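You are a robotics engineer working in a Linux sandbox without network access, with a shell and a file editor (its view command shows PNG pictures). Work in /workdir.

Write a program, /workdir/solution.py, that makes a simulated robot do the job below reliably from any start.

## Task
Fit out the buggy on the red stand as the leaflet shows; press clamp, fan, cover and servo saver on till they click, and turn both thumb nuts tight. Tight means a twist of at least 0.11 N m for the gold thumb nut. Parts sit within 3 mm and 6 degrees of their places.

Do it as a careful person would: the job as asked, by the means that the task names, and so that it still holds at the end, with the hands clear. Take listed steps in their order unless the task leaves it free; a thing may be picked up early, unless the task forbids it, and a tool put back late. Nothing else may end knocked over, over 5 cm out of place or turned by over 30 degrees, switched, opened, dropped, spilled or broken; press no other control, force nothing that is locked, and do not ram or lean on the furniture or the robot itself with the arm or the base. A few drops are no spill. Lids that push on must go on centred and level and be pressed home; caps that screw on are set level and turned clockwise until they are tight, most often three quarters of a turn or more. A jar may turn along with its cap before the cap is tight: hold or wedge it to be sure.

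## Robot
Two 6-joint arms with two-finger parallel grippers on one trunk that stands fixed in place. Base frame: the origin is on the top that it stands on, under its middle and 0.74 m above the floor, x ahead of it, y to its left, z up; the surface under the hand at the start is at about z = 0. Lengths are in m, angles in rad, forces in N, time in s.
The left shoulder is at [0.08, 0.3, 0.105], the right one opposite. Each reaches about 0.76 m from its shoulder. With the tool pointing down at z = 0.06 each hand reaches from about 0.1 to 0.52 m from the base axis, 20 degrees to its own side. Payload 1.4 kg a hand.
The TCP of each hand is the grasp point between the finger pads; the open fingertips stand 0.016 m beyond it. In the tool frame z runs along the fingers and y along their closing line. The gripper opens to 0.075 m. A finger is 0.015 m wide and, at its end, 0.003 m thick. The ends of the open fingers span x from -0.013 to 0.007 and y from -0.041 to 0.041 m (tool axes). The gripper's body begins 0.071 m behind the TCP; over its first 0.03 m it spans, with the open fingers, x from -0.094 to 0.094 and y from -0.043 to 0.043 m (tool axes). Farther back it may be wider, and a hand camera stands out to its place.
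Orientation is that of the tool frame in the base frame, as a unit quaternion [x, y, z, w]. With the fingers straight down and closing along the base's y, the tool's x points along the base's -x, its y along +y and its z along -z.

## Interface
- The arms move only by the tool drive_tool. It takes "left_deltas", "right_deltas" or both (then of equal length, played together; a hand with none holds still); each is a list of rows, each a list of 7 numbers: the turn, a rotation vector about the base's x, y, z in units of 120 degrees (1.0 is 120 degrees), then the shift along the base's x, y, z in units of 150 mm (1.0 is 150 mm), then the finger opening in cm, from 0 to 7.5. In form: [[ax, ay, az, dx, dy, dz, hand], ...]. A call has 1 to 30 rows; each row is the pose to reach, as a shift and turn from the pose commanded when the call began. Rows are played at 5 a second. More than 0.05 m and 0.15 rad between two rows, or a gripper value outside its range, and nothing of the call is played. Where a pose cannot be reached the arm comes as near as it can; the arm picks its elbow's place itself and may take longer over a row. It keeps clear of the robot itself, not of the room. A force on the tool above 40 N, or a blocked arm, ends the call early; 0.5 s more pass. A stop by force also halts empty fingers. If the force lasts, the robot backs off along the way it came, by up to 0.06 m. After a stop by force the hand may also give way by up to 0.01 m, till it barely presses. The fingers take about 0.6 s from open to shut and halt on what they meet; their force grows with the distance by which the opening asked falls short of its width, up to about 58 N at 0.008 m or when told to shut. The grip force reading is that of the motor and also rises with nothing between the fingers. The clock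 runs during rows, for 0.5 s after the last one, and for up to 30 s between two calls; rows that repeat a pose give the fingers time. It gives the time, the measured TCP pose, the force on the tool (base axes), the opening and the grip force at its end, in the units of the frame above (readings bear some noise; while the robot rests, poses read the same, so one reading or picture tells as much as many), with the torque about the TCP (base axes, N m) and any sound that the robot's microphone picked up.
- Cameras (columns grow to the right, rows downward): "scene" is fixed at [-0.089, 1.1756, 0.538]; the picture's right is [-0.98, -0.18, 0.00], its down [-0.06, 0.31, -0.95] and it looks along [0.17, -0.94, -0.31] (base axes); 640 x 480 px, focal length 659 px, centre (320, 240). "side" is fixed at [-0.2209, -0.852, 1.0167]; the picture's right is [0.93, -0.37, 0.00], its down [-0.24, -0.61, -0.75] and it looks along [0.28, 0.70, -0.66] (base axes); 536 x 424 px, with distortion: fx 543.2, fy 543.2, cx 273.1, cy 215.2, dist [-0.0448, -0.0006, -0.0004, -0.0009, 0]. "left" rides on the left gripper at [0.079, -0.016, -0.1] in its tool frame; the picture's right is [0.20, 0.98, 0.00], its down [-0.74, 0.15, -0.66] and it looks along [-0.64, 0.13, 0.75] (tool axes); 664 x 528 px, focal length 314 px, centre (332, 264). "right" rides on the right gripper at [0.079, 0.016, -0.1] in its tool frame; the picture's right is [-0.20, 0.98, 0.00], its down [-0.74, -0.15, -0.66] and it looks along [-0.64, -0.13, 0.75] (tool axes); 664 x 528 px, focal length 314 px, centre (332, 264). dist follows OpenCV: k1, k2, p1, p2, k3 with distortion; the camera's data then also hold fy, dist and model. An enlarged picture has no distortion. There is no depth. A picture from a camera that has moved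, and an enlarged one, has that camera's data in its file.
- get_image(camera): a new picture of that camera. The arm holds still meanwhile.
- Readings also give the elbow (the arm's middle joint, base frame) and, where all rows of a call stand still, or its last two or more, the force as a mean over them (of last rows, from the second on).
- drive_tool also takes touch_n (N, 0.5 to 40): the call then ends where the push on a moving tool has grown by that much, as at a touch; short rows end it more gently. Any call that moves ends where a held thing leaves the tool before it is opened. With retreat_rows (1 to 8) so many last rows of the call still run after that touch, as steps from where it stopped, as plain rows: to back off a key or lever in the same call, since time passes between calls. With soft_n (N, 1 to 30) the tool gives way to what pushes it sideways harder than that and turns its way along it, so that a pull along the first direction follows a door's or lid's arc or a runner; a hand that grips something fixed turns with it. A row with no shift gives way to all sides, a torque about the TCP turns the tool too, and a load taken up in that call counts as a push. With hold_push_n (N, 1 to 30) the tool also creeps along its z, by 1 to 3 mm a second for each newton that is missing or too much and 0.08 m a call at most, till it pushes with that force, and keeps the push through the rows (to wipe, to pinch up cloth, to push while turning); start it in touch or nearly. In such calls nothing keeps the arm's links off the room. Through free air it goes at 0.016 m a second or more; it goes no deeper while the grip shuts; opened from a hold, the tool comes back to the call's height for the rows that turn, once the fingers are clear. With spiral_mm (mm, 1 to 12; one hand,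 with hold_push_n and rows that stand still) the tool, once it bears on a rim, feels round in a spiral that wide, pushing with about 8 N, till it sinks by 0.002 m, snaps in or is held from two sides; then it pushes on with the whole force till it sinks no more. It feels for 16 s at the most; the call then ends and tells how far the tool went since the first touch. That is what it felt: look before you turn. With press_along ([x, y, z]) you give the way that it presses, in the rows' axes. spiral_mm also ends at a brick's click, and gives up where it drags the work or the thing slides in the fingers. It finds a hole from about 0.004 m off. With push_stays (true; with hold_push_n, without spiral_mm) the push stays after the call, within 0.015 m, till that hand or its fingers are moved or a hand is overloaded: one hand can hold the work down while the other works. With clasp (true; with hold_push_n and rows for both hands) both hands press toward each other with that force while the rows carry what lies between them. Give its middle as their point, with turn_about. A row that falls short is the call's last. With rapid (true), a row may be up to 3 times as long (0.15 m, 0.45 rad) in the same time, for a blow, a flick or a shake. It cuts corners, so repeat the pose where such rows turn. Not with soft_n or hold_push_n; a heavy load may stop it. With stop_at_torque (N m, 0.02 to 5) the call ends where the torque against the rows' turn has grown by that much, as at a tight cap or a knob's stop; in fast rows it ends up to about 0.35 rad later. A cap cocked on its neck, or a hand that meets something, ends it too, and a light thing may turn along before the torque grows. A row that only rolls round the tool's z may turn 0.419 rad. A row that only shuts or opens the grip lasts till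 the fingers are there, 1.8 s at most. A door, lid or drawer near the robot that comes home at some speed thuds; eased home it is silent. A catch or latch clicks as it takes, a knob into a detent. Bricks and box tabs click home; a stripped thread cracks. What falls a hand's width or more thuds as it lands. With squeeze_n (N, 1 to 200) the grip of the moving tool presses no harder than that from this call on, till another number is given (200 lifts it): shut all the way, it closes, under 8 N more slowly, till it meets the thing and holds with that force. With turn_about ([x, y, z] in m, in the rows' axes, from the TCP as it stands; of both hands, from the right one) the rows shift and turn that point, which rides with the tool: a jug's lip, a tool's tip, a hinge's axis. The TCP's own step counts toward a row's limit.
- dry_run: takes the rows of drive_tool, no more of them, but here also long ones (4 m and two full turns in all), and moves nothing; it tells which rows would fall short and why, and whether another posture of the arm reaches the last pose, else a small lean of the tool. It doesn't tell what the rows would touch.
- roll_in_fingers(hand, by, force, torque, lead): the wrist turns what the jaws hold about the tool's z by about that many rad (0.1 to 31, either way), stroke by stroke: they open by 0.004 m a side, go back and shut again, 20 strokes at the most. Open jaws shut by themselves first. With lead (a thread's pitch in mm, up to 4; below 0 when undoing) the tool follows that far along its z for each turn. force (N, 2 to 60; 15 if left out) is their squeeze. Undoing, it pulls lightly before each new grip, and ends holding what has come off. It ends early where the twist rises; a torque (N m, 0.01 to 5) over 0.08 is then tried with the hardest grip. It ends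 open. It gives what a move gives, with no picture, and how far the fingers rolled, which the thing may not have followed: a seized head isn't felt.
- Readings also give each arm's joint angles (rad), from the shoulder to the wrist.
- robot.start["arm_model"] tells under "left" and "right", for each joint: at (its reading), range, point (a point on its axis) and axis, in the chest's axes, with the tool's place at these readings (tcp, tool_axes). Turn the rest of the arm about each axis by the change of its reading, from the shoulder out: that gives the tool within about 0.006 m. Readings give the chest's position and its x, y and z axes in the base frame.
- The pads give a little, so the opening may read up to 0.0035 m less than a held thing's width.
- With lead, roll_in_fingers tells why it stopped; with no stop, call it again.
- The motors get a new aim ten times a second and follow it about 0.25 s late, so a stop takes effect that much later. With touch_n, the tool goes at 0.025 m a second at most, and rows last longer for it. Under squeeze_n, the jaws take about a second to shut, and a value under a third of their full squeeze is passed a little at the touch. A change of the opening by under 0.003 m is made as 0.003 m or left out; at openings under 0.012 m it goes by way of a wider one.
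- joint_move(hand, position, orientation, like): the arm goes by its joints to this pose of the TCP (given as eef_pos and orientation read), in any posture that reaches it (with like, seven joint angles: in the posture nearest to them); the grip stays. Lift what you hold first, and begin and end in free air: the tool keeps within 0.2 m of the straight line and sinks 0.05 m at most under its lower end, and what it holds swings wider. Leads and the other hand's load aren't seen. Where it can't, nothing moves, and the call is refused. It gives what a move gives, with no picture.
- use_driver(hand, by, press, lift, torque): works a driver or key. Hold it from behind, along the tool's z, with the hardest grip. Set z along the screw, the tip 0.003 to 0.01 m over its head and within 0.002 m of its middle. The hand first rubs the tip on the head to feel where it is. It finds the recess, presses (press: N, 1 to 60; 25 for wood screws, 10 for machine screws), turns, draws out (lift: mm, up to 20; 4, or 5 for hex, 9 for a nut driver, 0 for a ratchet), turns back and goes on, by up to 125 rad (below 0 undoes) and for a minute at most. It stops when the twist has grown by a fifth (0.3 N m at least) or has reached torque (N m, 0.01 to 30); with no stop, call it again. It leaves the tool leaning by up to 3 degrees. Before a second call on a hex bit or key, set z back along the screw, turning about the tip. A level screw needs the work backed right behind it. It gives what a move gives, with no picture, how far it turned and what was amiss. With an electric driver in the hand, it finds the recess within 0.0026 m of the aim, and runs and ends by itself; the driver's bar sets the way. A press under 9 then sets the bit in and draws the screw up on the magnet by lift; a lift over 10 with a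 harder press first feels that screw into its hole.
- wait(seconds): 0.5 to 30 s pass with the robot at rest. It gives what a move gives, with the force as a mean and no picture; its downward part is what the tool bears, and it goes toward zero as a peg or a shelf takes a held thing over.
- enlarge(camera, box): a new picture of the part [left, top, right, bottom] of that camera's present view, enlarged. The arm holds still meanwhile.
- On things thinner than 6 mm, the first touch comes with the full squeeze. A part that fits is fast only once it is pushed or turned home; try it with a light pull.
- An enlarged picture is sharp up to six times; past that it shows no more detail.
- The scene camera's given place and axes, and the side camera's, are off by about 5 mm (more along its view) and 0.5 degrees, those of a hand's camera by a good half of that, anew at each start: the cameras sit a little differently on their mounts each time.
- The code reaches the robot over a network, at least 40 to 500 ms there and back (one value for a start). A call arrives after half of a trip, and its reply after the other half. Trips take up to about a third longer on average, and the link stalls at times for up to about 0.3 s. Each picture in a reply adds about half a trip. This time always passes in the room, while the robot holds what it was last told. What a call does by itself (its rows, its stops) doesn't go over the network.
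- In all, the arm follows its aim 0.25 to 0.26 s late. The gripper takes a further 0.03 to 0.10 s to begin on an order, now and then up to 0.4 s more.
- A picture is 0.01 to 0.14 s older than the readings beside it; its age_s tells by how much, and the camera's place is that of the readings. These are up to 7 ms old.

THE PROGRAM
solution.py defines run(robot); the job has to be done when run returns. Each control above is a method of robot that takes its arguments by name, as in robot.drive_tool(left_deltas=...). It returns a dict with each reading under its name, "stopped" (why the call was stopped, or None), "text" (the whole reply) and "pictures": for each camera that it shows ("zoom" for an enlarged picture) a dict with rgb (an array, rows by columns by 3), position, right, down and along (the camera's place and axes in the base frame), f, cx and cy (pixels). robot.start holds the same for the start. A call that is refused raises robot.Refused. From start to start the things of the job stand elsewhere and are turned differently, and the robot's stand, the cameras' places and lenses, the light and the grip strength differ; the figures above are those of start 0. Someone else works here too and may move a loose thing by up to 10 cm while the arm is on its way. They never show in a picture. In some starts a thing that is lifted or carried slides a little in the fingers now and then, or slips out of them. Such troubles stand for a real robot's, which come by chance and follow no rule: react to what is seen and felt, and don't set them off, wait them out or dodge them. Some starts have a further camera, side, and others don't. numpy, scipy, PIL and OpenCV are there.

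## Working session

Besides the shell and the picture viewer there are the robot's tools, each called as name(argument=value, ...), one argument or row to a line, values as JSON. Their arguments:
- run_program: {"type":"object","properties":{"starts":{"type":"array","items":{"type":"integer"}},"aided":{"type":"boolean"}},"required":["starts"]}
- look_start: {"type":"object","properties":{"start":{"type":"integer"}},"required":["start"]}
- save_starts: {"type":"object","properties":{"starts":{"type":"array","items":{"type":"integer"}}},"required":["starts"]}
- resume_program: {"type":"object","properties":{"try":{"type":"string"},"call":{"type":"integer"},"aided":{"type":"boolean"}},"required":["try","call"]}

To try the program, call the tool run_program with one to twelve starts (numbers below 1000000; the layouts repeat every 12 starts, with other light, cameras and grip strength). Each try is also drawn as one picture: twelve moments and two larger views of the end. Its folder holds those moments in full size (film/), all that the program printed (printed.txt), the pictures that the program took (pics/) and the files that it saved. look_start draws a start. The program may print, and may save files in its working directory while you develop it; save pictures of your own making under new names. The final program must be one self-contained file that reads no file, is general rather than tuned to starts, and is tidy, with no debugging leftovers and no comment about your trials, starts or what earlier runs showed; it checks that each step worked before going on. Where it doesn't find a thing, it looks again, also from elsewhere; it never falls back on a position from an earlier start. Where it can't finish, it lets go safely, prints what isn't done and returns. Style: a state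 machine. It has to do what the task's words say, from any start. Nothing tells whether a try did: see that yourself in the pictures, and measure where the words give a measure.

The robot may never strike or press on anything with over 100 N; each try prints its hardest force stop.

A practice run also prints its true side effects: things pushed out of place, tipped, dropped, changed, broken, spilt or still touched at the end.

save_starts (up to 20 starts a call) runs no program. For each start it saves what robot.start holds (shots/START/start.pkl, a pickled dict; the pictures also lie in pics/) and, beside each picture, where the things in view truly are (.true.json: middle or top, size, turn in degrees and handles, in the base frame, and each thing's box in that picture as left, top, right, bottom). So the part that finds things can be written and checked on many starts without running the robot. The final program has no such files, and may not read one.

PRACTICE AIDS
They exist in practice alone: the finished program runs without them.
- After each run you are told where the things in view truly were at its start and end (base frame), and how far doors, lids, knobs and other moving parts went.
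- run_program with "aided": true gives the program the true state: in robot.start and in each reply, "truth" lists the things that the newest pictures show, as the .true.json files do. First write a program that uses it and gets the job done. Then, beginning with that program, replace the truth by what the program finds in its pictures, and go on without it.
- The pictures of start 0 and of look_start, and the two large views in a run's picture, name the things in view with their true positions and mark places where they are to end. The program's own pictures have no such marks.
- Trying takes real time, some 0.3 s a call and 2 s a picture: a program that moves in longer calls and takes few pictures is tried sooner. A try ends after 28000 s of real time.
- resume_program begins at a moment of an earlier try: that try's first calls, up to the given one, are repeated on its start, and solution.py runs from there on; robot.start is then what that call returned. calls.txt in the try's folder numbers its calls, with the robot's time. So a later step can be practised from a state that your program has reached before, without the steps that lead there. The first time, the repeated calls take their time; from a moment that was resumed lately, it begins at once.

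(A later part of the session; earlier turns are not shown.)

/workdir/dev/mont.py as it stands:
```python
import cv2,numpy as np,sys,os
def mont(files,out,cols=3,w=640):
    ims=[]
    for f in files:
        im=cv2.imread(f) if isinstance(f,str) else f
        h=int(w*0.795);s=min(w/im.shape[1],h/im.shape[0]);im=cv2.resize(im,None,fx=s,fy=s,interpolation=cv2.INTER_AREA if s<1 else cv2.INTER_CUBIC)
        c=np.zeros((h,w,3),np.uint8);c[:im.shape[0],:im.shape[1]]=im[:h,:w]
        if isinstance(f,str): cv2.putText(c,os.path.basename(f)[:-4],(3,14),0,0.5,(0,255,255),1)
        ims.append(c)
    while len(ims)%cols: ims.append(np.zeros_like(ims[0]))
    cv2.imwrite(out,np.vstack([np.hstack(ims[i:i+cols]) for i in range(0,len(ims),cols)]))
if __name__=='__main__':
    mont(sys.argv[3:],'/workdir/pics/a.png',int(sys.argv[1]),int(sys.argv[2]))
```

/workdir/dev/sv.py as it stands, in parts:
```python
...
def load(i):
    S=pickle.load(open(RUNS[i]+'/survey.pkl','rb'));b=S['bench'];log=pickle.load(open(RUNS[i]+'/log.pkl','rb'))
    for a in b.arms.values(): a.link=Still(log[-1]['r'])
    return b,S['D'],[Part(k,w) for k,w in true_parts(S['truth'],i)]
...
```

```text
truly, parts that move: front right buggy wheel turns from 0 (shut) to 360 (open) degrees: -0 at the start, -0 to -0 on the way, -0 at the end; front left buggy wheel turns from 0 (shut) to 360 (open) degrees: -0 at the start, -0 to -0 on the way, -0 at the end; rear right buggy wheel turns from 0 (shut) to 360 (open) degrees: -0 at the start, -5.8 to 0.4 on the way, -3.7 at the end; rear left buggy wheel turns from 0 (shut) to 360 (open) degrees: -0 at the start, -0 to -0 on the way, -0 at the end; brown spares carton left bottom flap turns from 90 (shut) to 0 (open) degrees: 0 at the start, 0 to 0 on the way, 0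 at the end; brown spares carton front bottom flap turns from 90 (shut) to 0 (open) degrees: 0 at the start, 0 to 0 on the way, 0 at the end; brown spares carton left wall turns from 90 (shut) to 0 (open) degrees: 2 at the start, 2 to 2 on the way, 2 at the end; brown spares carton back bottom flap turns from 90 (shut) to 0 (open) degrees: 0 at the start, 0 to 0 on the way, 0 at the end
  469 s: the motor is fitted
  554 s: the clamp is fitted
  607 s: the speed controller is fitted
  617 s: setback, as the strap is not where it was
  828 s: the fan is fitted
  882 s: the receiver is fitted
  907 s: setback, as the cover does not sit well in the fingers
  972 s: the cover is fitted
 1068 s: the servo is fitted
 1149 s: the servo saver is fitted
 1266 s: the pack is fitted
 1326 s: the strap is fitted
 1609 s: the thumb nut is fitted
 1927 s: the thumb nut is fitted
 1932 s: 12 of 12 parts are fitted

start 153: the program ran to its end; ended at 2109 s after 846 calls; force stops 0; side effects: none; picture: runs/055_start153/film.png
truly, at the start (base frame, m): silver buggy motor middle [0.415, -0.186, 0.018], turned 94.0 degrees; orange speed controller middle [0.355, 0.242, 0.012], turned 103.0 degrees; purple receiver middle [0.254, 0.342, 0.008], turned -19.0 degrees; red banded servo middle [0.074, 0.143, 0.021], turned -156.0 degrees; long stick pack middle [0.132, -0.009, 0.012], turned 101.0 degrees; blue battery strap middle [0.151, -0.179, 0.007], turned -14.0 degrees; red finned motor clamp middle [0.396, -0.059, 0.013], turned 95.0 degrees; black cooling fan middle [0.432, 0.25, 0.006], turned 71.0 degrees; clear receiver cover middle [0.211, 0.205, 0.01], turned -8.0 degrees; white servo saver middle [0.139, 0.202, 0.006], turned -157.0 degrees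; gold thumb nut middle [0.285, -0.163, 0.006], turned -4.0 degrees; gold thumb nut middle [0.015, 0.088, 0.006], turned -146.0 degrees; club address label middle [0.45, -0.358, 0.075], turned -90.0 degrees; label feeder middle [0.476, -0.358, 0.038], turned -90.0 degrees; front right buggy wheel middle [0.357, 0.175, 0.062], turned to -0.0 degrees (shut 0.0, open 360.0); boxed shocks middle [0.292, -0.32, 0.011], turned -90.0 degrees
truly, at the end (base frame, m): silver buggy motor middle [0.304, -0.023, 0.063], turned 0.0 degrees; orange speed controller middle [0.302, 0.027, 0.055], turned -90.0 degrees; purple receiver middle [0.302, 0.075, 0.051], turned -90.0 degrees; red banded servo middle [0.303, 0.121, 0.064], turned -90.0 degrees; long stick pack middle [0.235, 0.045, 0.055], turned -90.0 degrees; blue battery strap middle [0.235, 0.044, 0.074], turned 89.0 degrees; red finned motor clamp middle [0.3, -0.023, 0.077], turned 89.0 degrees; black cooling fan middle [0.302, 0.027, 0.069], turned 1.0 degrees; clear receiver cover middle [0.302, 0.076, 0.053], turned -90.0 degrees; white servo saver middle [0.293, 0.129, 0.086], turned -91.0 degrees; gold thumb nut middle [0.234, -0.035, 0.076], turned 83.0 degrees; gold thumb nut middle [0.234, 0.125, 0.076], turned 168.0 degrees; brown spares carton left bottom flap middle [0.2, -0.535, 0.008], turned to 0.0 degrees (shut 90.0, open 0.0); brown spares carton left wall middle [0.282, -0.535, 0.008], turned to 2.0 degrees (shut 90.0, open 0.0); brown spares carton front bottom flap middle [0.196, -0.565, 0.002], turned to 0.0 degrees (shut 90.0, open 0.0); boxed servo middle [0.192, -0.398, 0.013], turned -90.0 degrees
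truly, parts that move: front right buggy wheel turns from 0 (shut) to 360 (open) degrees: -0 at the start, -0 to -0 on the way, 0 at the end; front left buggy wheel turns from 0 (shut) to 360 (open) degrees: -0 at the start, -0 to -0 on the way, 0 at the end; brown spares carton left bottom flap turns from 90 (shut) to 0 (open) degrees: 0 at the start, 0 to 0 on the way, 0 at the end; rear right buggy wheel turns from 0 (shut) to 360 (open) degrees: -0 at the start, -0 to -0 on the way, 0 at the end; rear left buggy wheel turns from 0 (shut) to 360 (open) degrees: -0 at the start, -0 to -0 on the way, 0 at the end; brown spares carton left wall turns from 90 (shut) to 0 (open) degrees: 2 at the start, 2 to 2 on the way, 2 at the end; brown spares carton front bottom flap turns from 90 (shut) to 0 (open) degrees: 0 at the start, 0 to 0 on the way, 0 at the end
  448 s: the motor is fitted
  596 s: the clamp is fitted
  666 s: the speed controller is fitted
  740 s: the fan is fitted
  802 s: the receiver is fitted
  907 s: the cover is fitted
  965 s: the servo is fitted
  979 s: setback, as the strap is not where it was
 1131 s: setback, as the left arm stopped: a pose was out of reach
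 1237 s: the servo saver is fitted
 1361 s: the pack is fitted
 1418 s: the strap is fitted
 1730 s: the thumb nut is fitted
 1757 s: setback, as the thumb nut is not where it was
 2104 s: the thumb nut is fitted
 2109 s: 12 of 12 parts are fitted

start 154: the program ran to its end; ended at 1768 s after 867 calls; force stops 0; side effects: none; picture: runs/055_start154/film.png
truly, at the start (base frame, m): silver buggy motor middle [0.412, -0.019, 0.018], turned 138.0 degrees; purple receiver middle [0.121, 0.122, 0.008], turned 110.0 degrees; red banded servo middle [0.146, 0.234, 0.021], turned -151.0 degrees; long stick pack middle [0.186, -0.159, 0.012], turned -15.0 degrees; blue battery strap middle [0.191, -0.226, 0.007], turned 1.0 degrees; red finned motor clamp middle [0.39, -0.151, 0.013], turned 117.0 degrees; black cooling fan middle [0.352, 0.289, 0.006], turned 177.0 degrees; clear receiver cover middle [0.116, -0.006, 0.01], turned -91.0 degrees; white servo saver middle [0.178, 0.024, 0.006], turned -27.0 degrees; gold thumb nut middle [0.298, 0.284, 0.006], turned 53.0 degrees; gold thumb nut middle [0.364, -0.3, 0.006], turned 135.0 degrees; club address label middle [0.45, -0.358, 0.075], turned -90.0 degrees; label feeder middle [0.476, -0.358, 0.038], turned -90.0 degrees; front right buggy wheel middle [0.357, 0.175, 0.062], turned to -0.0 degrees (shut 0.0, open 360.0); boxed shocks middle [0.292, -0.32, 0.011], turned -90.0 degrees; boxed bearings middle [0.342, -0.398, 0.012], turned -90.0 degrees
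truly, at the end (base frame, m): silver buggy motor middle [0.303, -0.023, 0.063], turned 0.0 degrees; orange speed controller middle [0.302, 0.027, 0.055], turned -90.0 degrees; purple receiver middle [0.302, 0.076, 0.051], turned -90.0 degrees; red banded servo middle [0.302, 0.121, 0.064], turned -90.0 degrees; long stick pack middle [0.235, 0.045, 0.055], turned -90.0 degrees; blue battery strap middle [0.234, 0.044, 0.074], turned 90.0 degrees; red finned motor clamp middle [0.3, -0.023, 0.077], turned 90.0 degrees; black cooling fan middle [0.302, 0.027, 0.069], turned 91.0 degrees; clear receiver cover middle [0.302, 0.076, 0.053], turned -90.0 degrees; white servo saver middle [0.292, 0.129, 0.086], turned -89.0 degrees; gold thumb nut middle [0.234, 0.125, 0.076], turned -171.0 degrees; gold thumb nut middle [0.234, -0.035, 0.076], turned 115.0 degrees; brown spares carton left bottom flap middle [0.2, -0.535, 0.008], turned to 0.0 degrees (shut 90.0, open 0.0); brown spares carton left wall middle [0.282, -0.535, 0.008], turned to 2.0 degrees (shut 90.0, open 0.0); brown spares carton front bottom flap middle [0.196, -0.565, 0.002], turned to 0.0 degrees (shut 90.0, open 0.0); boxed servo middle [0.192, -0.398, 0.013], turned -90.0 degrees
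truly, parts that move: front right buggy wheel turns from 0 (shut) to 360 (open) degrees: -0 at the start, -0.8 to -0 on the way, -0.8 at the end; front left buggy wheel turns from 0 (shut) to 360 (open) degrees: -0 at the start, -100.4 to -0 on the way, -100.4 at the end; brown spares carton left bottom flap turns from 90 (shut) to 0 (open) degrees: 0 at the start, 0 to 0 on the way, 0 at the end; rear right buggy wheel turns from 0 (shut) to 360 (open) degrees: -0 at the start, -0.8 to -0 on the way, -0.8 at the end; rear left buggy wheel turns from 0 (shut) to 360 (open) degrees: -0 at the start, -0.8 to -0 on the way, -0.8 at the end; brown spares carton left wall turns from 90 (shut) to 0 (open) degrees: 2 at the start, 2 to 2 on the way, 2 at the end; brown spares carton front bottom flap turns from 90 (shut) to 0 (open) degrees: 0 at the start, 0 to 0 on the way, 0 at the end
  342 s: setback, as the motor is not where it was
  429 s: the motor is fitted
  543 s: the clamp is fitted
  623 s: the speed controller is fitted
  670 s: the fan is fitted
  716 s: the receiver is fitted
  766 s: the cover is fitted
  964 s: the servo is fitted
 1054 s: the servo saver is fitted
 1169 s: the pack is fitted
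 1223 s: the strap is fitted
 1483 s: the thumb nut is fitted
 1764 s: the thumb nut is fitted
 1768 s: 12 of 12 parts are fitted

start 155: the program ran to its end; ended at 2014 s after 985 calls; force stops 0; side effects: none; picture: runs/055_start155/film.png
truly, at the start (base frame, m): silver buggy motor middle [0.269, -0.157, 0.018], turned -8.0 degrees; orange speed controller middle [0.31, -0.077, 0.012], turned 32.0 degrees; purple receiver middle [0.428, 0.025, 0.008], turned 163.0 degrees; red banded servo middle [0.185, 0.246, 0.021], turned -100.0 degrees; long stick pack middle [0.117, -0.137, 0.012], turned -33.0 degrees; blue battery strap middle [0.368, -0.269, 0.007], turned 89.0 degrees; red finned motor clamp middle [0.448, -0.23, 0.013], turned 95.0 degrees; black cooling fan middle [0.272, 0.206, 0.006], turned -175.0 degrees; clear receiver cover middle [0.162, 0.324, 0.01], turned -164.0 degrees; white servo saver middle [0.37, -0.011, 0.006], turned 55.0 degrees; gold thumb nut middle [0.378, 0.317, 0.006], turned -20.0 degrees; gold thumb nut middle [0.384, -0.087, 0.006], turned 109.0 degrees; club address label middle [0.45, -0.358, 0.075], turned -90.0 degrees; label feeder middle [0.476, -0.358, 0.038], turned -90.0 degrees; front right buggy wheel middle [0.357, 0.175, 0.062], turned to -0.0 degrees (shut 0.0, open 360.0); boxed shocks middle [0.292, -0.32, 0.011], turned -90.0 degrees
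truly, at the end (base frame, m): silver buggy motor middle [0.303, -0.022, 0.063], turned 0.0 degrees; orange speed controller middle [0.301, 0.028, 0.055], turned -90.0 degrees; purple receiver middle [0.302, 0.076, 0.051], turned -90.0 degrees; red banded servo middle [0.301, 0.121, 0.064], turned -90.0 degrees; long stick pack middle [0.235, 0.045, 0.055], turned -90.0 degrees; blue battery strap middle [0.234, 0.046, 0.074], turned 90.0 degrees; red finned motor clamp middle [0.3, -0.023, 0.077], turned 90.0 degrees; black cooling fan middle [0.301, 0.028, 0.069], turned -90.0 degrees; clear receiver cover middle [0.302, 0.076, 0.053], turned 90.0 degrees; white servo saver middle [0.291, 0.129, 0.086], turned -90.0 degrees; gold thumb nut middle [0.234, -0.035, 0.076], turned 54.0 degrees; gold thumb nut middle [0.234, 0.125, 0.076], turned -52.0 degrees; brown spares carton left bottom flap middle [0.2, -0.535, 0.008], turned to 0.0 degrees (shut 90.0, open 0.0); brown spares carton left wall middle [0.282, -0.535, 0.008], turned to 2.0 degrees (shut 90.0, open 0.0); brown spares carton front bottom flap middle [0.196, -0.565, 0.002], turned to 0.0 degrees (shut 90.0, open 0.0); boxed servo middle [0.192, -0.398, 0.013], turned -90.0 degrees
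truly, parts that move: front right buggy wheel turns from 0 (shut) to 360 (open) degrees: -0 at the start, -0 to -0 on the way, 0 at the end; front left buggy wheel turns from 0 (shut) to 360 (open) degrees: -0 at the start, -2.7 to -0 on the way, -2.7 at the end; rear right buggy wheel turns from 0 (shut) to 360 (open) degrees: -0 at the start, -0 to -0 on the way, 0 at the end; rear left buggy wheel turns from 0 (shut) to 360 (open) degrees: -0 at the start, -0 to -0 on the way, 0 at the end; brown spares carton left bottom flap turns from 90 (shut) to 0 (open) degrees: 0 at the start, 0 to 0 on the way, 0 at the end; brown spares carton left wall turns from 90 (shut) to 0 (open) degrees: 2 at the start, 2 to 2 on the way, 2 at the end; brown spares carton front bottom flap turns from 90 (shut) to 0 (open) degrees: 0 at the start, 0 to 0 on the way, 0 at the end
  343 s: the motor is fitted
  468 s: the clamp is fitted
  707 s: the speed controller is fitted
  803 s: the fan is fitted
  847 s: the receiver is fitted
  933 s: the cover is fitted
 1016 s: the servo is fitted
 1064 s: the servo saver is fitted
 1125 s: the pack is fitted
 1261 s: the strap is fitted
 1543 s: the thumb nut is fitted
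 2010 s: the thumb nut is fitted
 2014 s: 12 of 12 parts are fitted

start 156: the program ran to its end; ended at 1844 s after 913 calls; force stops 0; side effects: none; picture: runs/055_start156/film.png
truly, at the start (base frame, m): silver buggy motor middle [0.443, -0.128, 0.018], turned 143.0 degrees; orange speed controller middle [0.433, 0.221, 0.012], turned -56.0 degrees; purple receiver middle [0.275, 0.191, 0.008], turned -146.0 degrees; red banded servo middle [0.018, 0.131, 0.021], turned -117.0 degrees; long stick pack middle [0.136, -0.084, 0.012], turned 150.0 degrees; blue battery strap middle [0.185, -0.185, 0.007], turned -3.0 degrees; red finned motor clamp middle [0.384, -0.251, 0.013], turned -30.0 degrees; black cooling fan middle [0.326, 0.214, 0.006], turned 95.0 degrees; clear receiver cover middle [0.184, 0.25, 0.01], turned 82.0 degrees; white servo saver middle [0.357, 0.263, 0.006], turned -55.0 degrees; gold thumb nut middle [0.3, 0.297, 0.006], turned 148.0 degrees; club address label middle [0.45, -0.358, 0.075], turned -90.0 degrees; label feeder middle [0.476, -0.358, 0.038], turned -90.0 degrees; front right buggy wheel middle [0.357, 0.175, 0.062], turned to -0.0 degrees (shut 0.0, open 360.0); boxed shocks middle [0.292, -0.32, 0.011], turned -90.0 degrees; boxed bearings middle [0.342, -0.398, 0.012], turned -90.0 degrees
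truly, at the end (base frame, m): silver buggy motor middle [0.303, -0.023, 0.063], turned -1.0 degrees; orange speed controller middle [0.302, 0.027, 0.055], turned -90.0 degrees; purple receiver middle [0.303, 0.075, 0.051], turned -90.0 degrees; red banded servo middle [0.302, 0.12, 0.064], turned -90.0 degrees; long stick pack middle [0.235, 0.045, 0.055], turned -90.0 degrees; blue battery strap middle [0.234, 0.045, 0.074], turned 89.0 degrees; red finned motor clamp middle [0.3, -0.024, 0.077], turned 89.0 degrees; black cooling fan middle [0.302, 0.027, 0.069], turned -1.0 degrees; clear receiver cover middle [0.302, 0.075, 0.053], turned -90.0 degrees; white servo saver middle [0.292, 0.128, 0.086], turned -89.0 degrees; gold thumb nut middle [0.234, -0.035, 0.076], turned 119.0 degrees; gold thumb nut middle [0.235, 0.125, 0.076], turned -116.0 degrees; brown spares carton left bottom flap middle [0.2, -0.535, 0.008], turned to 0.0 degrees (shut 90.0, open 0.0); brown spares carton left wall middle [0.282, -0.535, 0.008], turned to 2.0 degrees (shut 90.0, open 0.0); brown spares carton front bottom flap middle [0.196, -0.565, 0.002], turned to 0.0 degrees (shut 90.0, open 0.0); boxed servo middle [0.192, -0.398, 0.013], turned -90.0 degrees
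truly, parts that move: front right buggy wheel turns from 0 (shut) to 360 (open) degrees: -0 at the start, -0 to -0 on the way, 0 at the end; front left buggy wheel turns from 0 (shut) to 360 (open) degrees: -0 at the start, -0 to -0 on the way, 0 at the end; brown spares carton left bottom flap turns from 90 (shut) to 0 (open) degrees: 0 at the start, 0 to 0 on the way, 0 at the end; rear right buggy wheel turns from 0 (shut) to 360 (open) degrees: -0 at the start, -0 to -0 on the way, 0 at the end; rear left buggy wheel turns from 0 (shut) to 360 (open) degrees: -0 at the start, -0.6 to -0 on the way, -0.6 at the end; brown spares carton left wall turns from 90 (shut) to 0 (open) degrees: 2 at the start, 2 to 2 on the way, 2 at the end; brown spares carton front bottom flap turns from 90 (shut) to 0 (open) degrees: 0 at the start, 0 to 0 on the way, 0 at the end
  392 s: the motor is fitted
  480 s: the clamp is fitted
  539 s: the speed controller is fitted
  589 s: the fan is fitted
  841 s: setback, as the left arm stopped: stopped in row 14 (left hand): the held thing left the tool; the commanded pose is now the measured one
  894 s: the receiver is fitted
  934 s: the cover is fitted
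  977 s: the servo is fitted
 1060 s: the servo saver is fitted
 1171 s: the pack is fitted
 1307 s: the strap is fitted
 1568 s: the thumb nut is fitted
 1840 s: the thumb nut is fitted
 1844 s: 12 of 12 parts are fitted

start 157: the program ran to its end; ended at 1648 s after 787 calls; force stops 0; side effects: none; picture: runs/055_start157/film.png
truly, at the start (base frame, m): silver buggy motor middle [0.455, 0.148, 0.018], turned -167.0 degrees; orange speed controller middle [0.244, 0.513, 0.012], turned -131.0 degrees; purple receiver middle [0.397, 0.503, 0.008], turned -142.0 degrees; red banded servo middle [0.103, 0.458, 0.021], turned 74.0 degrees; long stick pack middle [0.174, 0.192, 0.012], turned 21.0 degrees; blue battery strap middle [0.19, -0.003, 0.007], turned 2.0 degrees; red finned motor clamp middle [0.338, 0.099, 0.013], turned 31.0 degrees; black cooling fan middle [0.428, 0.413, 0.006], turned -154.0 degrees; clear receiver cover middle [0.351, 0.564, 0.01], turned -74.0 degrees; white servo saver middle [0.207, 0.367, 0.006], turned 165.0 degrees; gold thumb nut middle [0.128, 0.082, 0.006], turned -42.0 degrees; gold thumb nut middle [0.178, 0.471, 0.006], turned 115.0 degrees; brown spares carton left top flap middle [0.414, -0.285, 0.008], turned to 0.0 degrees (shut 90.0, open 0.0); brown spares carton front top flap middle [0.418, -0.315, 0.002], turned to 0.0 degrees (shut 90.0, open 0.0); brown spares carton left wall middle [0.332, -0.285, 0.008], turned to 2.0 degrees (shut 90.0, open 0.0); boxed bearings middle [0.392, -0.148, 0.012], turned -90.0 degrees
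truly, at the end (base frame, m): silver buggy motor middle [0.353, 0.226, 0.063], turned 0.0 degrees; orange speed controller middle [0.352, 0.278, 0.055], turned -90.0 degrees; purple receiver middle [0.351, 0.326, 0.051], turned -90.0 degrees; red banded servo middle [0.352, 0.371, 0.064], turned -90.0 degrees; long stick pack middle [0.285, 0.295, 0.055], turned -90.0 degrees; blue battery strap middle [0.284, 0.296, 0.074], turned -90.0 degrees; red finned motor clamp middle [0.349, 0.227, 0.077], turned 90.0 degrees; black cooling fan middle [0.352, 0.278, 0.069], turned -90.0 degrees; clear receiver cover middle [0.352, 0.326, 0.053], turned -90.0 degrees; white servo saver middle [0.342, 0.379, 0.086], turned -91.0 degrees; gold thumb nut middle [0.284, 0.375, 0.076], turned 55.0 degrees; gold thumb nut middle [0.283, 0.215, 0.076], turned 93.0 degrees; front left buggy wheel middle [0.233, 0.425, 0.062], turned to -0.0 degrees (shut 0.0, open 360.0); brown spares carton back bottom flap middle [0.246, -0.455, 0.011], turned to 0.0 degrees (shut 90.0, open 0.0); brown spares carton back wall middle [0.332, -0.455, 0.011], turned to 178.0 degrees (shut 90.0, open 0.0); front right buggy wheel middle [0.407, 0.425, 0.062], turned to -0.0 degrees (shut 0.0, open 360.0)
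truly, parts that move: brown spares carton left top flap turns from 90 (shut) to 0 (open) degrees: 0 at the start, 0 to 0 on the way, 0 at the end; brown spares carton front top flap turns from 90 (shut) to 0 (open) degrees: 0 at the start, 0 to 0 on the way, 0 at the end; brown spares carton left wall turns from 90 (shut) to 0 (open) degrees: 2 at the start, 2 to 2 on the way, 2 at the end; front left buggy wheel turns from 0 (shut) to 360 (open) degrees: -0 at the start, -0 to -0 on the way, -0 at the end; front right buggy wheel turns from 0 (shut) to 360 (open) degrees: -0 at the start, -0 to -0 on the way, -0 at the end; brown spares carton back bottom flap turns from 90 (shut) to 0 (open) degrees: 0 at the start, 0 to 0 on the way, 0 at the end; rear left buggy wheel turns from 0 (shut) to 360 (open) degrees: -0 at the start, -0 to -0 on the way, -0 at the end; rear right buggy wheel turns from 0 (shut) to 360 (open) degrees: -0 at the start, -0 to -0 on the way, -0 at the end
  325 s: setback, as the left arm stopped: stopped in row 1 (left hand): the held thing left the tool; the commanded pose is now the measured one
  376 s: the motor is fitted
  480 s: the clamp is fitted
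  531 s: the speed controller is fitted
  669 s: the fan is fitted
  756 s: the receiver is fitted
  812 s: the cover is fitted
  866 s: the servo is fitted
  948 s: the servo saver is fitted
 1017 s: the pack is fitted
 1073 s: the strap is fitted
 1350 s: the thumb nut is fitted
 1374 s: setback, as the left arm stopped: stopped in row 7 (left hand): the held thing left the tool; the commanded pose is now the measured one
 1643 s: the thumb nut is fitted
 1648 s: 12 of 12 parts are fitted

start 158: the program ran to its end; ended at 2117 s after 1042 calls; force stops 0; side effects: none; picture: runs/055_start158/film.png
truly, at the start (base frame, m): silver buggy motor middle [0.51, -0.198, 0.018], turned 6.0 degrees; orange speed controller middle [0.37, 0.212, 0.012], turned -88.0 degrees; purple receiver middle [0.411, 0.029, 0.008], turned -6.0 degrees; red banded servo middle [0.305, 0.271, 0.021], turned 104.0 degrees; long stick pack middle [0.249, -0.122, 0.012], turned 34.0 degrees; blue battery strap middle [0.235, -0.237, 0.007], turned -17.0 degrees; red finned motor clamp middle [0.372, -0.17, 0.013], turned 90.0 degrees; black cooling fan middle [0.296, 0.189, 0.006], turned 7.0 degrees; white servo saver middle [0.12, -0.069, 0.006], turned -152.0 degrees; gold thumb nut middle [0.061, -0.07, 0.006], turned -77.0 degrees; gold thumb nut middle [0.044, 0.109, 0.006], turned 3.0 degrees; club address label middle [0.45, -0.358, 0.075], turned -90.0 degrees; label feeder middle [0.476, -0.358, 0.038], turned -90.0 degrees; front right buggy wheel middle [0.357, 0.175, 0.062], turned to -0.0 degrees (shut 0.0, open 360.0); boxed shocks middle [0.292, -0.32, 0.011], turned -90.0 degrees; boxed bearings middle [0.342, -0.398, 0.012], turned -90.0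 degrees
truly, at the end (base frame, m): silver buggy motor middle [0.303, -0.023, 0.063], turned 0.0 degrees; orange speed controller middle [0.302, 0.028, 0.055], turned 90.0 degrees; purple receiver middle [0.303, 0.076, 0.051], turned -90.0 degrees; red banded servo middle [0.302, 0.121, 0.064], turned -90.0 degrees; long stick pack middle [0.235, 0.045, 0.055], turned -91.0 degrees; blue battery strap middle [0.234, 0.046, 0.074], turned -91.0 degrees; red finned motor clamp middle [0.3, -0.023, 0.077], turned -91.0 degrees; black cooling fan middle [0.302, 0.028, 0.069], turned -1.0 degrees; clear receiver cover middle [0.302, 0.076, 0.053], turned 89.0 degrees; white servo saver middle [0.292, 0.13, 0.086], turned -90.0 degrees; gold thumb nut middle [0.235, 0.125, 0.076], turned 103.0 degrees; gold thumb nut middle [0.234, -0.035, 0.076], turned 27.0 degrees; brown spares carton left bottom flap middle [0.2, -0.535, 0.008], turned to 0.0 degrees (shut 90.0, open 0.0); brown spares carton left wall middle [0.282, -0.535, 0.008], turned to 2.0 degrees (shut 90.0, open 0.0); boxed servo middle [0.192, -0.398, 0.013], turned -90.0 degrees; brown spares carton front bottom flap middle [0.196, -0.565, 0.002], turned to 0.0 degrees (shut 90.0, open 0.0)
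truly, parts that move: front right buggy wheel turns from 0 (shut) to 360 (open) degrees: -0 at the start, -0 to -0 on the way, -0 at the end; front left buggy wheel turns from 0 (shut) to 360 (open) degrees: -0 at the start, -0 to -0 on the way, -0 at the end; brown spares carton left bottom flap turns from 90 (shut) to 0 (open) degrees: 0 at the start, 0 to 0 on the way, 0 at the end; rear right buggy wheel turns from 0 (shut) to 360 (open) degrees: -0 at the start, -0 to -0 on the way, -0 at the end; rear left buggy wheel turns from 0 (shut) to 360 (open) degrees: -0 at the start, -3.2 to -0 on the way, -3.2 at the end; brown spares carton left wall turns from 90 (shut) to 0 (open) degrees: 2 at the start, 2 to 2 on the way, 2 at the end; brown spares carton front bottom flap turns from 90 (shut) to 0 (open) degrees: 0 at the start, 0 to 0 on the way, 0 at the end
  351 s: the motor is fitted
  474 s: the clamp is fitted
  558 s: the speed controller is fitted
  902 s: the fan is fitted
  936 s: the receiver is fitted
 1078 s: the cover is fitted
 1126 s: the servo is fitted
 1168 s: the servo saver is fitted
 1531 s: the pack is fitted
 1581 s: the strap is fitted
 1860 s: the thumb nut is fitted
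 2113 s: the thumb nut is fitted
 2117 s: 12 of 12 parts are fitted
```

```bash
cd /workdir; grep -n -i -B1 -A6 "^PACK\|tray" src/s3_models.py | head -80; grep -n "def is_home" -A14 src/*.py
```

```text
11-    deck = [
12:        *tray('black', -36, 0, 48.2, 136.2, (DECK, 50), 2), *tray('black', 32, -17, 35.2, 35.2, (DECK, 47.5), 2),
13:        *tray('black', 32, 31, 37.2, 25.2, (DECK, 47.5), 2), *tray('black', 32, 76, 41.2, 21.2, (DECK, 51.6), 2),
14-        block('blue', (6.2, 53.6), (-85.8, -50.2), (DECK, 44.5)), block('blue', (-0.9, 0.7), (-79.7, -56.3), (DECK, 53.5)),
15-        block('black', (63.5, 65.8), (-43.5, 87.6), (DECK, 48)), block('black', (-65.9, -63.5), 175.2, (DECK, 48)),
16-    ]
17-    for s in (-1, 1):
18-        deck += [
19-            disc('blue', 2, 8.2, DECK, 66.5, (-36, 80 * s), 16), disc('white', 2, 5, 66.5, 78, (-36, 80 * s), 16),
--
58-    entry: how far above its seat it comes level with anything that may stop it.
59:    rim: how far above its seat it rests where it has missed its tray, stud or cradle.
60:    corner: the corner of its underside, where it goes into a tray; negative where it goes over one, 0 where it is round.
61-    button: where it is pressed till it clicks. weight: in N.
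62-    sides: which of its directions may point down when it has fallen over.
63-    drop: how far above its seat it is let go, where the fingers have no room further down.
64-    """
65-
66-    def __init__(self, name, shape, seats, grips, rim, entry=None, turns=1, corner=None, button=None, base=None,
--
108-    solids = [rounded('black', 34, 34, (0, 11.8), 0.6), block('orange', 34, 34, (11.8, 19.65)), *grooves,
109:              *tray('orange', 0, 0, 29, 29, (19.65, 22.85), 1.8)]
110-    grips = [(0, 34, spots([0], (0, -11, 11), (9, 5))), (90, 34, spots((0, -11, 11), [0], (9, 5)))]
111-    return Kind('speed controller', Shape(solids, looks=0.991), [(32, -17, DECK)], grips, 4, turns=2, corner=(17, 17),
112-                weight=0.5, sides=[Z, X, -X, Y, -Y])
113-
114-
115-def fan_kind():
src/s8_sighting.py:217:def is_home(kind, where, seat):
src/s8_sighting.py-218-    """Whether a part lies flat on its seat."""
src/s8_sighting.py-219-    off = inv(seat) @ where
src/s8_sighting.py-220-    heights = apply(off, [*sides(kind), np.zeros(3)])[:, 2]
src/s8_sighting.py-221-    note('home?', heights.max() * 1000, np.ptp(heights) * 1000, off[:2, 3] * 1000, yaw_of(off) / DEG)  # DEV
src/s8_sighting.py-222-    return (max(heights.max(), np.ptp(heights)) < np.clip(0.6 * kind.rim, 0.0024, 0.0036) and norm(off[:2, 3]) < 0.0045
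src/s8_sighting.py-223-            and (kind is NUT or abs(yaw_of(off)) < 6 * DEG))
src/s8_sighting.py-224-
src/s8_sighting.py-225-
src/s8_sighting.py-226-def fit_load(bench, sight):
src/s8_sighting.py-227-    """Fits the part in the hand. The fingers centre it and square it up along their closing line, but it may have slid."""
src/s8_sighting.py-228-    arm, view, shape = sight.arm, sight.views[-1], sight.arm.load.kind.shape
src/s8_sighting.py-229-    others = sight.seen([thing for thing in bench.things(arm.load) if thing[0].exact])
src/s8_sighting.py-230-    spin, down = 0.1 if arm.load.kind is SAVER else 0.015, unit(-sight.tool[2, :3] * (1, 0, 1))
src/s8_sighting.py-231-
```

View /workdir/runs/055_start151/film.png

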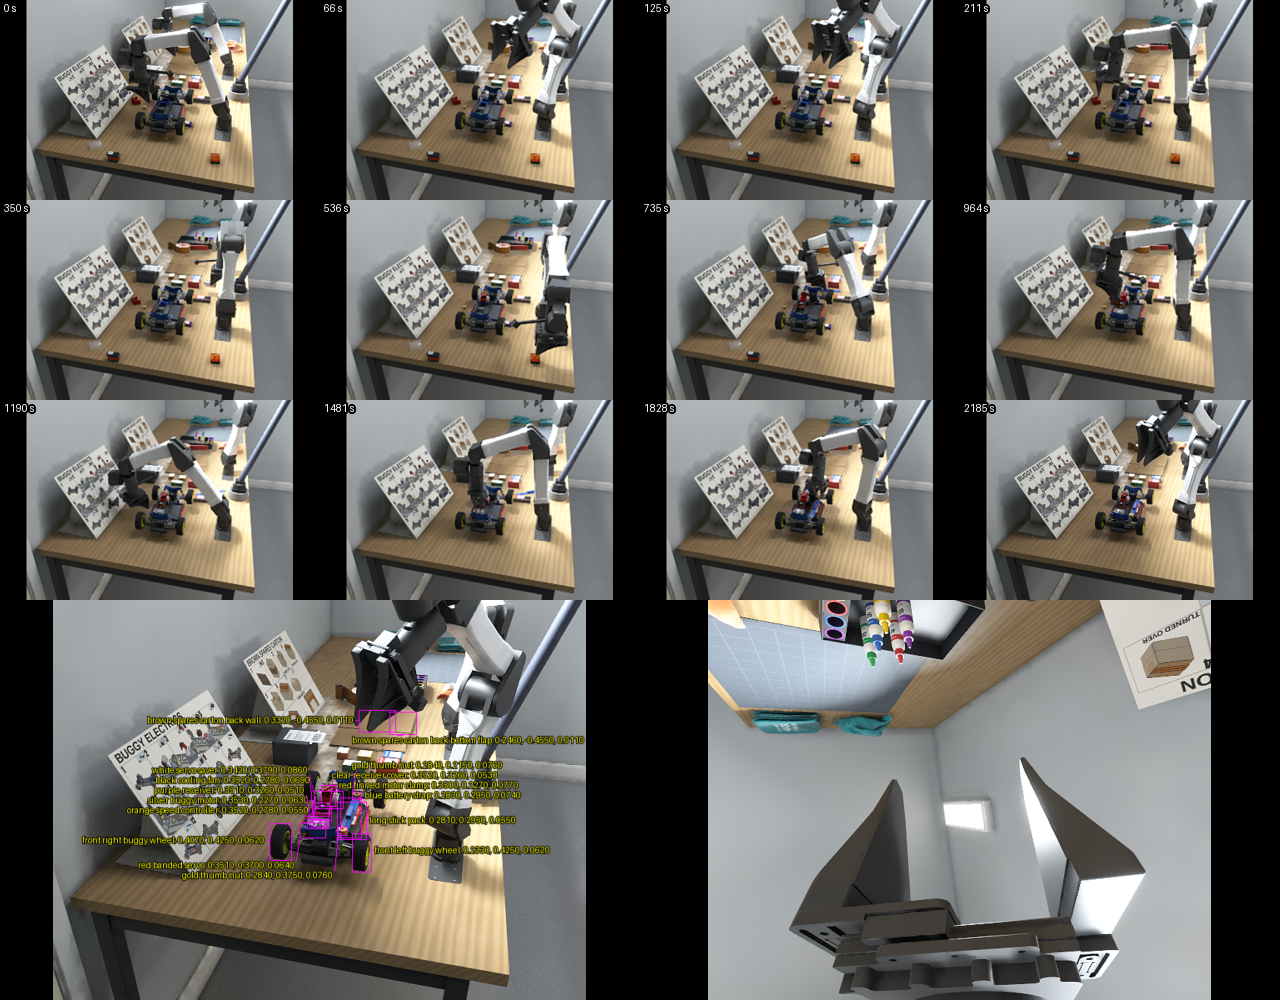

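```bash
cd /workdir; cat dev/pl.py | head -30; cat dev/crop.py | head -40; python dev/pl.py 055_start151 1488 1600 | tail -60; sed -n 1,10p src/s3_models.py; grep -n "def pack_kind" -A16 src/s3_models.py
```

```text
import glob,sys
R=glob.glob(f'/workdir/runs/{sys.argv[1]}')[0];a,b=map(float,sys.argv[2:4])
calls=[l.split() for l in open(R+'/calls.txt')]
pc=[c for c in calls if c[-1] in('get_image','enlarge')]
fs=sorted((f for f in glob.glob(R+'/pics/*.png') if not f.split('/')[-1].startswith('000')),key=lambda f:int(f.split('/')[-1].split('_')[0]))
for c,f in zip(pc,fs):
    if a<float(c[1])<b: print(c[0],c[1],f.split('/')[-1][:-4],end='; ')
print()
import sys,glob,json,cv2,numpy as np
sys.path.insert(0,'/workdir/dev')
from mont import mont
R=glob.glob(f'/workdir/runs/{sys.argv[1]}')[0];P=np.array(eval(sys.argv[2]));lo,hi=int(sys.argv[3]),int(sys.argv[4]);ims=[]
for f in sorted(glob.glob(R+'/pics/*.png')):
    n=int(f.split('/')[-1].split('_')[0])
    if not lo<=n<=hi or 'scene' in f or 'side' in f: continue
    c=json.load(open(f[:-4]+'.json'));c=c.get('camera',c);d=P-np.array(c['position']);z=d@c['along']
    if z<0.05: continue
    u,v=c['cx']+c['f']*(d@c['right'])/z,c['cy']+c['f']*(d@c['down'])/z;im=cv2.imread(f)
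    if 0<u<im.shape[1] and 0<v<im.shape[0]:
        r=int(0.06*c['f']/z);im=cv2.copyMakeBorder(im,r,r,r,r,0)[int(v):int(v)+2*r,int(u):int(u)+2*r];im=cv2.resize(im,(200,200))
        cv2.putText(im,f.split('/')[-1][:-4],(3,14),0,.5,(255,0,255),1);ims.append(im)
print(len(ims));mont(ims[:48],'/workdir/pics/a.png',8,200)
786 1495.2 845_zoom; 796 1512.5 855_zoom; 799 1526.5 858_zoom; 801 1528.8 860_left; 802 1529.1 861_zoom; 817 1549.1 876_left; 818 1549.3 877_zoom; 820 1555.8 879_zoom; 828 1566.2 888_zoom; 831 1576.2 891_zoom; 833 1578.0 893_left; 834 1578.3 894_zoom; 845 1593.4 905_left; 846 1593.7 906_zoom; 
from s2_shapes import *  # DEV

# ----------------------------------------------------------------------------------------------------------------------
# The buggy on its stand, in the buggy's frame: the origin lies on the table midway between the axles, y points to the
# nose and z up
# ----------------------------------------------------------------------------------------------------------------------
DECK = 43.0


def buggy_shape():
156:def pack_kind():
157-    section = [(s * (11.7 + 12 * np.cos(a)), 12 + 12 * np.sin(a)) for a in np.linspace(-1, 1, 9) * np.pi / 2 for s in (1, -1)]
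158-    shape = Shape([prism('black', section, 1, -66.3, 66.3), block('label', 31, (-47.3, 36.3), (23.5, 24.1)),
159-                   block('white', 24.9, (-1.5, 33.8), (23.5, 24.15))])
160-    grips = [(0, 47, spots([0], (0, -12, 12, -24, 24), [9]))]
161-    return Kind('pack', shape, [(-36, 0, DECK)], grips, 7, corner=(0, 67.5), weight=3,
162-                pinches=[(0, 47, spots([0], (-36, 36, -47, 47, -58, 58), [9]))])
163-
164-
165-def strap_kind():
166-    shape = Shape([block('blue', 20, 178, (0, 2.4)), block('blue', 11.4, 43.3, (2.4, 13.1))],
167-                  [block('blue', 2.5, 126, (2.4, 4))] + [disc('any', 2, 8, 0, 2.45, (0, y), 12) for y in (-80, 80)])
168-    return Kind('strap', shape, [(-36, 0, 67)], [(0, 11.5, spots([0], (0, -13, 13), [6]))], 11, turns=2)
169-
170-
171-def nut_kind():
172-    rough = [disc('any', 2, 6, 11.6, 12.05, sides=12), disc('any', 2, 12, 0, 1.8, sides=12)]
```

```bash
cd /workdir; python dev/m.py 2 runs/055_start151/pics/{861_zoom,877_zoom,906_zoom,894_zoom}.png; cat dev/m.py; sed -n 800,820p runs/055_start151/calls.txt
```

```text
import sys,glob,cv2
sys.path.insert(0,'/workdir/dev')
from mont import mont
n=int(sys.argv[1]);fs=sys.argv[2:];ims=[]
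for f in fs:
    im=cv2.imread(f);cv2.putText(im,f.split('/')[-1][:24],(5,22),0,.7,(0,255,255),2);ims.append(im)
mont(ims,'/workdir/pics/a.png',n,min(664,1340//n))
800 1528.6 s drive_tool
801 1528.8 s get_image
802 1529.1 s enlarge
803 1530.5 s drive_tool
804 1531.8 s drive_tool
805 1532.7 s drive_tool
806 1534.0 s drive_tool
807 1535.3 s drive_tool
808 1536.6 s drive_tool
809 1538.3 s drive_tool
810 1539.6 s drive_tool
811 1541.8 s drive_tool
812 1543.7 s drive_tool
813 1545.0 s drive_tool
814 1545.9 s drive_tool
815 1547.0 s drive_tool
816 1548.9 s drive_tool
817 1549.1 s get_image
818 1549.3 s enlarge
819 1555.6 s drive_tool
820 1555.8 s enlarge
```

View /workdir/pics/a.png

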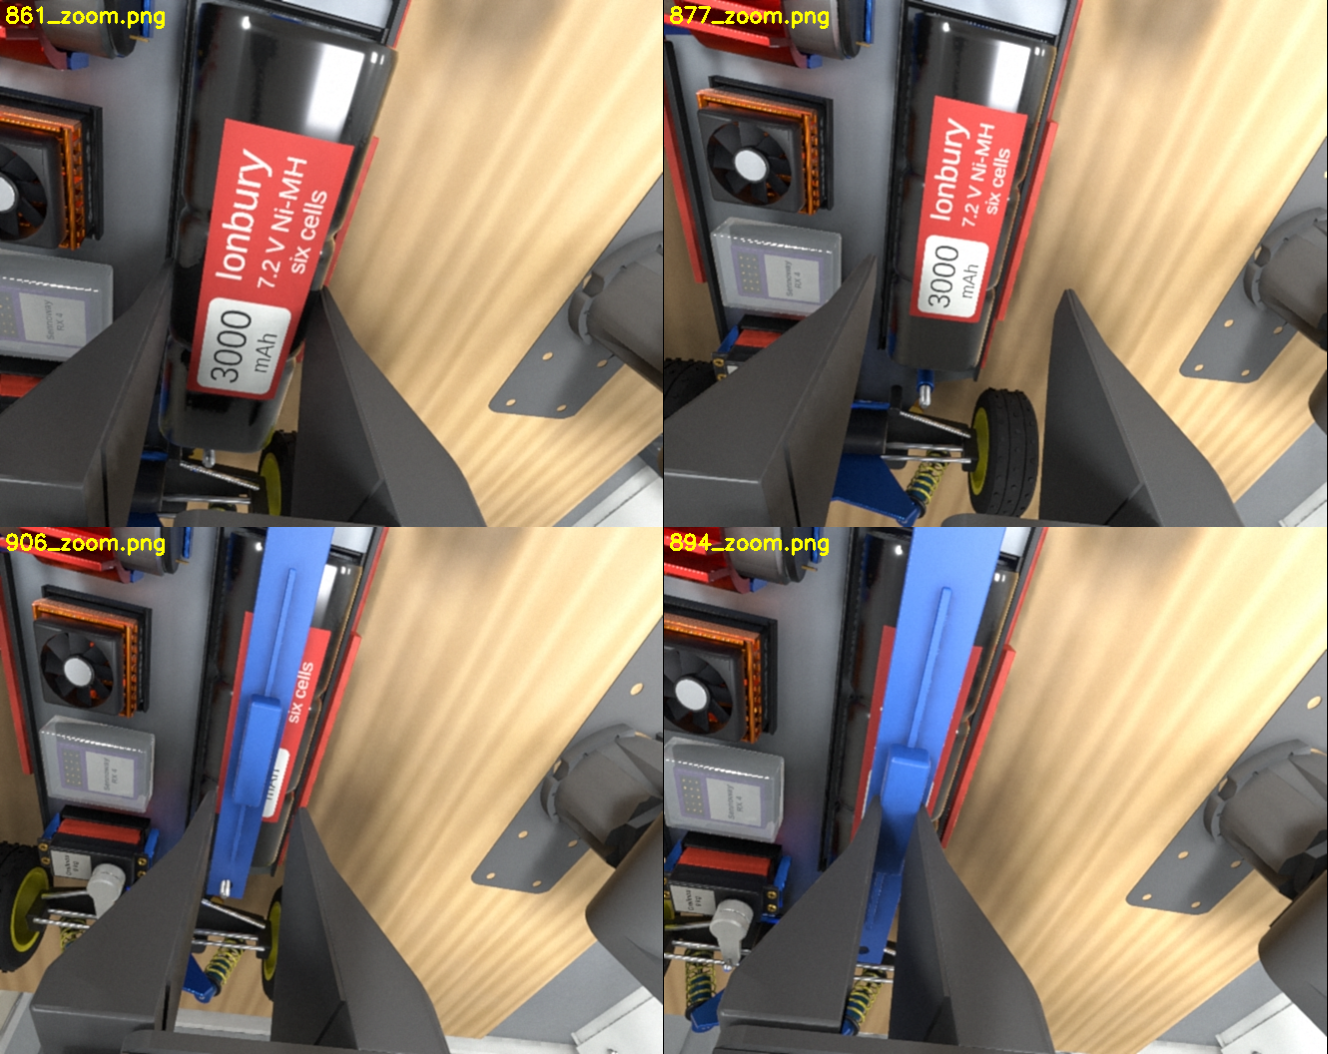

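```bash
cd /workdir; cat > /tmp/t4.py <<'E'
import pickle,glob,numpy as np,collections
res=collections.defaultdict(list)
for f in sorted(glob.glob('runs/04[5-9]_*/log.pkl')+glob.glob('runs/05*/log.pkl')):
    try: log=pickle.load(open(f,'rb'))
    except Exception as e: continue
    last={};ch=None
    for c in log:
        if not c: continue
        for t in c['r'].get('truth') or []:
            if t['name']=='buggy chassis': ch=t
            elif 'centre' in t and t['centre'][2]>0.045 and ch is not None: last[t['name'] if 'gold' not in t['name'] else 'nut'+str(t['centre'][1]>ch['centre'][1])]=(t,ch)
    for n,(t,ch) in last.items():
        d=(np.array(t['centre'])-(*ch['centre'][:2],0))*1000+(0,9,0)
        res[n].append((f.split('/')[1],np.round(d,1)))
for n,v in res.items():
    if any(k in n for k in('pack','strap','motor','controller','fan','receiver','servo','nut')) and 'boxed' not in n:
        a=np.array([d for _,d in v]);m=np.median(a,0);ok=np.abs(a-m).max(1)<6
        print(n,len(a),m,a[ok].min(0),a[ok].max(0))
print(collections.Counter(tuple(d) for _,d in res['long stick pack']))
E
python /tmp/t4.py; grep -n "def seat" -A75 src/s9_handling.py | head -170
```

```text
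silver buggy motor 47 [ 33. -68.  63.] [ 32. -69.  63.] [ 34. -67.  66.]
red finned motor clamp 44 [ 30. -68.  77.] [ 29. -69.  77.] [ 30. -68.  80.]
purple receiver 44 [32. 31. 51.] [31. 30. 51.] [33. 32. 53.]
blue battery strap 47 [-36.   0.  74.] [-37.  -1.  74.] [-35.   1.  74.]
orange speed controller 44 [ 32. -17.  55.] [ 31. -18.  55.] [ 33. -17.  57.]
black cooling fan 45 [ 32. -17.  69.] [ 31. -18.  69.] [ 33. -17.  71.]
clear receiver cover 45 [32. 31. 53.] [31. 30. 53.] [32. 31. 55.]
red banded servo 44 [32. 76. 64.] [31. 75. 64.] [33. 76. 66.]
white servo saver 44 [22. 84. 86.] [21. 83. 86.] [24. 85. 89.]
long stick pack 42 [-36.   0.  55.] [-38.  -1.  55.] [-35.   1.  55.]
nutFalse 41 [-36. -80.  76.] [-37. -81.  76.] [-36. -80.  76.]
nutTrue 41 [-36.  80.  76.] [-37.  79.  76.] [-35.  80.  76.]
Counter({(np.float64(-35.0), np.float64(-0.0), np.float64(55.0)): 11, (np.float64(-36.0), np.float64(0.0), np.float64(55.0)): 9, (np.float64(-37.0), np.float64(-0.0), np.float64(55.0)): 8, (np.float64(-35.0), np.float64(1.0), np.float64(55.0)): 5, (np.float64(-37.0), np.float64(1.0), np.float64(55.0)): 3, (np.float64(-36.0), np.float64(1.0), np.float64(55.0)): 3, (np.float64(-36.0), np.float64(1.0), np.float64(62.0)): 1, (np.float64(-38.0), np.float64(1.0), np.float64(55.0)): 1, (np.float64(-35.0), np.float64(-1.0), np.float64(55.0)): 1})
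243:    def seat(self, hold, wary):
244-        """Puts the part in its place and presses it on if it has to click; the fingers stay on it."""
245-        kind = self.arm.load.kind
246-        way_in = {MOTOR: self.lay_in, CLAMP: self.clip_on, SAVER: self.slip_on, STRAP: self.slip_on, NUT: self.slip_on}
247-        seat = self.approach(hold, wary)
248-        for _ in range(3):
249-            clicks = self.arm.link.clicks
250-            with contextlib.suppress(Stopped):
251-                if way_in.get(kind, self.slide_in)(seat) and (kind.button is None or self.press(clicks)):
252-                    return
253-            if self.arm.link.clicks > clicks and kind.button is not None or not self.comes_off():
254-                return
255-            self.carry([shifted(self.where, Z * 0.003), shifted(seat, Z * (kind.entry + 0.007))], 0.004)
256-            seat = self.sight_seat(hold)
257-        raise Trouble(f'the {kind.name} does not go into its place')
258-
259-    def lay_in(self, seat):
260-        """Lowers the motor behind its front plate, and then along that plate past the stop at its rear, rear end first."""
261-        ahead, seat = seat[:3, 0], seat @ pose(turn(-Y * DEG))
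262-        self.hover(shifted(seat, Z * (MOTOR.entry + 0.003) - ahead * 0.0025), 0.001)
263-        self.carry([shifted(seat, Z * 0.014 - ahead * 0.0025)], 0.002)
264-        note('behind', *self.off(seat))  # DEV
265-        for height, down in ((0.014, 0), (MOTOR.drop, 1)):
266-            self.carry([shifted(seat, Z * height + ahead * 0.0015)], 0.0012, ahead * 1.4 - Z * down)
267-            note('along', *self.off(seat))  # DEV
268-        self.carry([shifted(seat, Z * MOTOR.drop + ahead * 0.0007)], 0.0012)
269-        note('laid', *self.off(seat))  # DEV
270-        return (self.where - seat)[2, 3] < MOTOR.drop + 0.0026
271-
272-    def clip_on(self, seat):
273-        height = self.land(shifted(seat, Z * CLAMP.rim), 0.006)
274-        note('laid', *self.off(seat))  # DEV
275-        return height < 0.006
276-
277-    def slip_on(self, seat):
278-        """Taps the part on its studs, each time where its holes are the most likely to meet them, till it sinks.
279-
280-        The first tap is meant to miss. It tells how high the studs are, and so how far the camera was out along its view.
281-        Where the part sinks only a little, it is on the edge of a hole, and the next taps stay close by.
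282-        """
283-        kind, tool = self.arm.load.kind, self.arm.tool()
284-        guesses = self.bench.random.standard_t(5, (700, 3)) * (0.0013, 0.0013, 0.004 * (kind is STRAP))
285-        chances, bias = np.ones(len(guesses)), np.zeros(3)
286-
287-        def nearness(aim):
288-            return np.exp(-(norm((guesses - aim) * (1, 1, 0.08 * (kind is STRAP))) / 0.0011) ** 2)
289-
290-        view, neighbours = (tool @ self.arm.mount - seat)[:3, 3], nearness(guesses[:, None])
291-        rise = self.tap(seat, np.r_[unit(inv(seat)[:2, :3] @ tool[:3, 1]) * 0.0038, 0])[1]
292-        seat = shifted(seat, np.clip(rise, -0.0035, 0.0035) * np.r_[0.6 * view[:2] / view[2], 1])
293-        for _ in range(18):
294-            aim = guesses[(neighbours @ chances).argmax()] - bias
295-            tried, rise = self.tap(seat, aim)
296-            if rise > -0.0009:
297-                seat = shifted(seat, Z * 0.5 * rise)
298-                chances *= 1 - 0.75 * nearness(tried)
299-            elif self.sink(seat, max(kind.rim - 0.005, 0)) < 0.7 * kind.rim:
300-                return kind is not STRAP or self.sink(seat, 0) < 0.003
301-            else:
302-                chances *= 0.2 + nearness(tried) ** 0.4 * (1 - 0.7 * nearness(tried) ** 3)
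303-            bias += 0.35 * (tried - aim - bias)
304-        return False
305-
306-    def tap(self, seat, aim):
307-        """Sets the part on its studs at an (x, y, yaw); gives the one at which it rests, and how far above their tops."""
308-        rim = self.arm.load.kind.rim
309-        top = seat @ flat(*aim[:2], rim, aim[2])
310-        above = shifted(top, Z * 0.003)
311-        self.carry([shifted(self.where, Z * max(0, (above - self.where)[2, 3])), above, top], 0.0015)
312-        note('tap', aim * 1000)  # DEV
313-        height = self.sink(seat, rim - 0.001)
314-        here = inv(seat) @ self.where
315-        return np.r_[here[:2, 3], yaw_of(here)], height - rim
316-
317-    def sink(self, seat, height):
318-        """Pushes the part straight down toward a height over its seat; gives the height that it gets to."""
```

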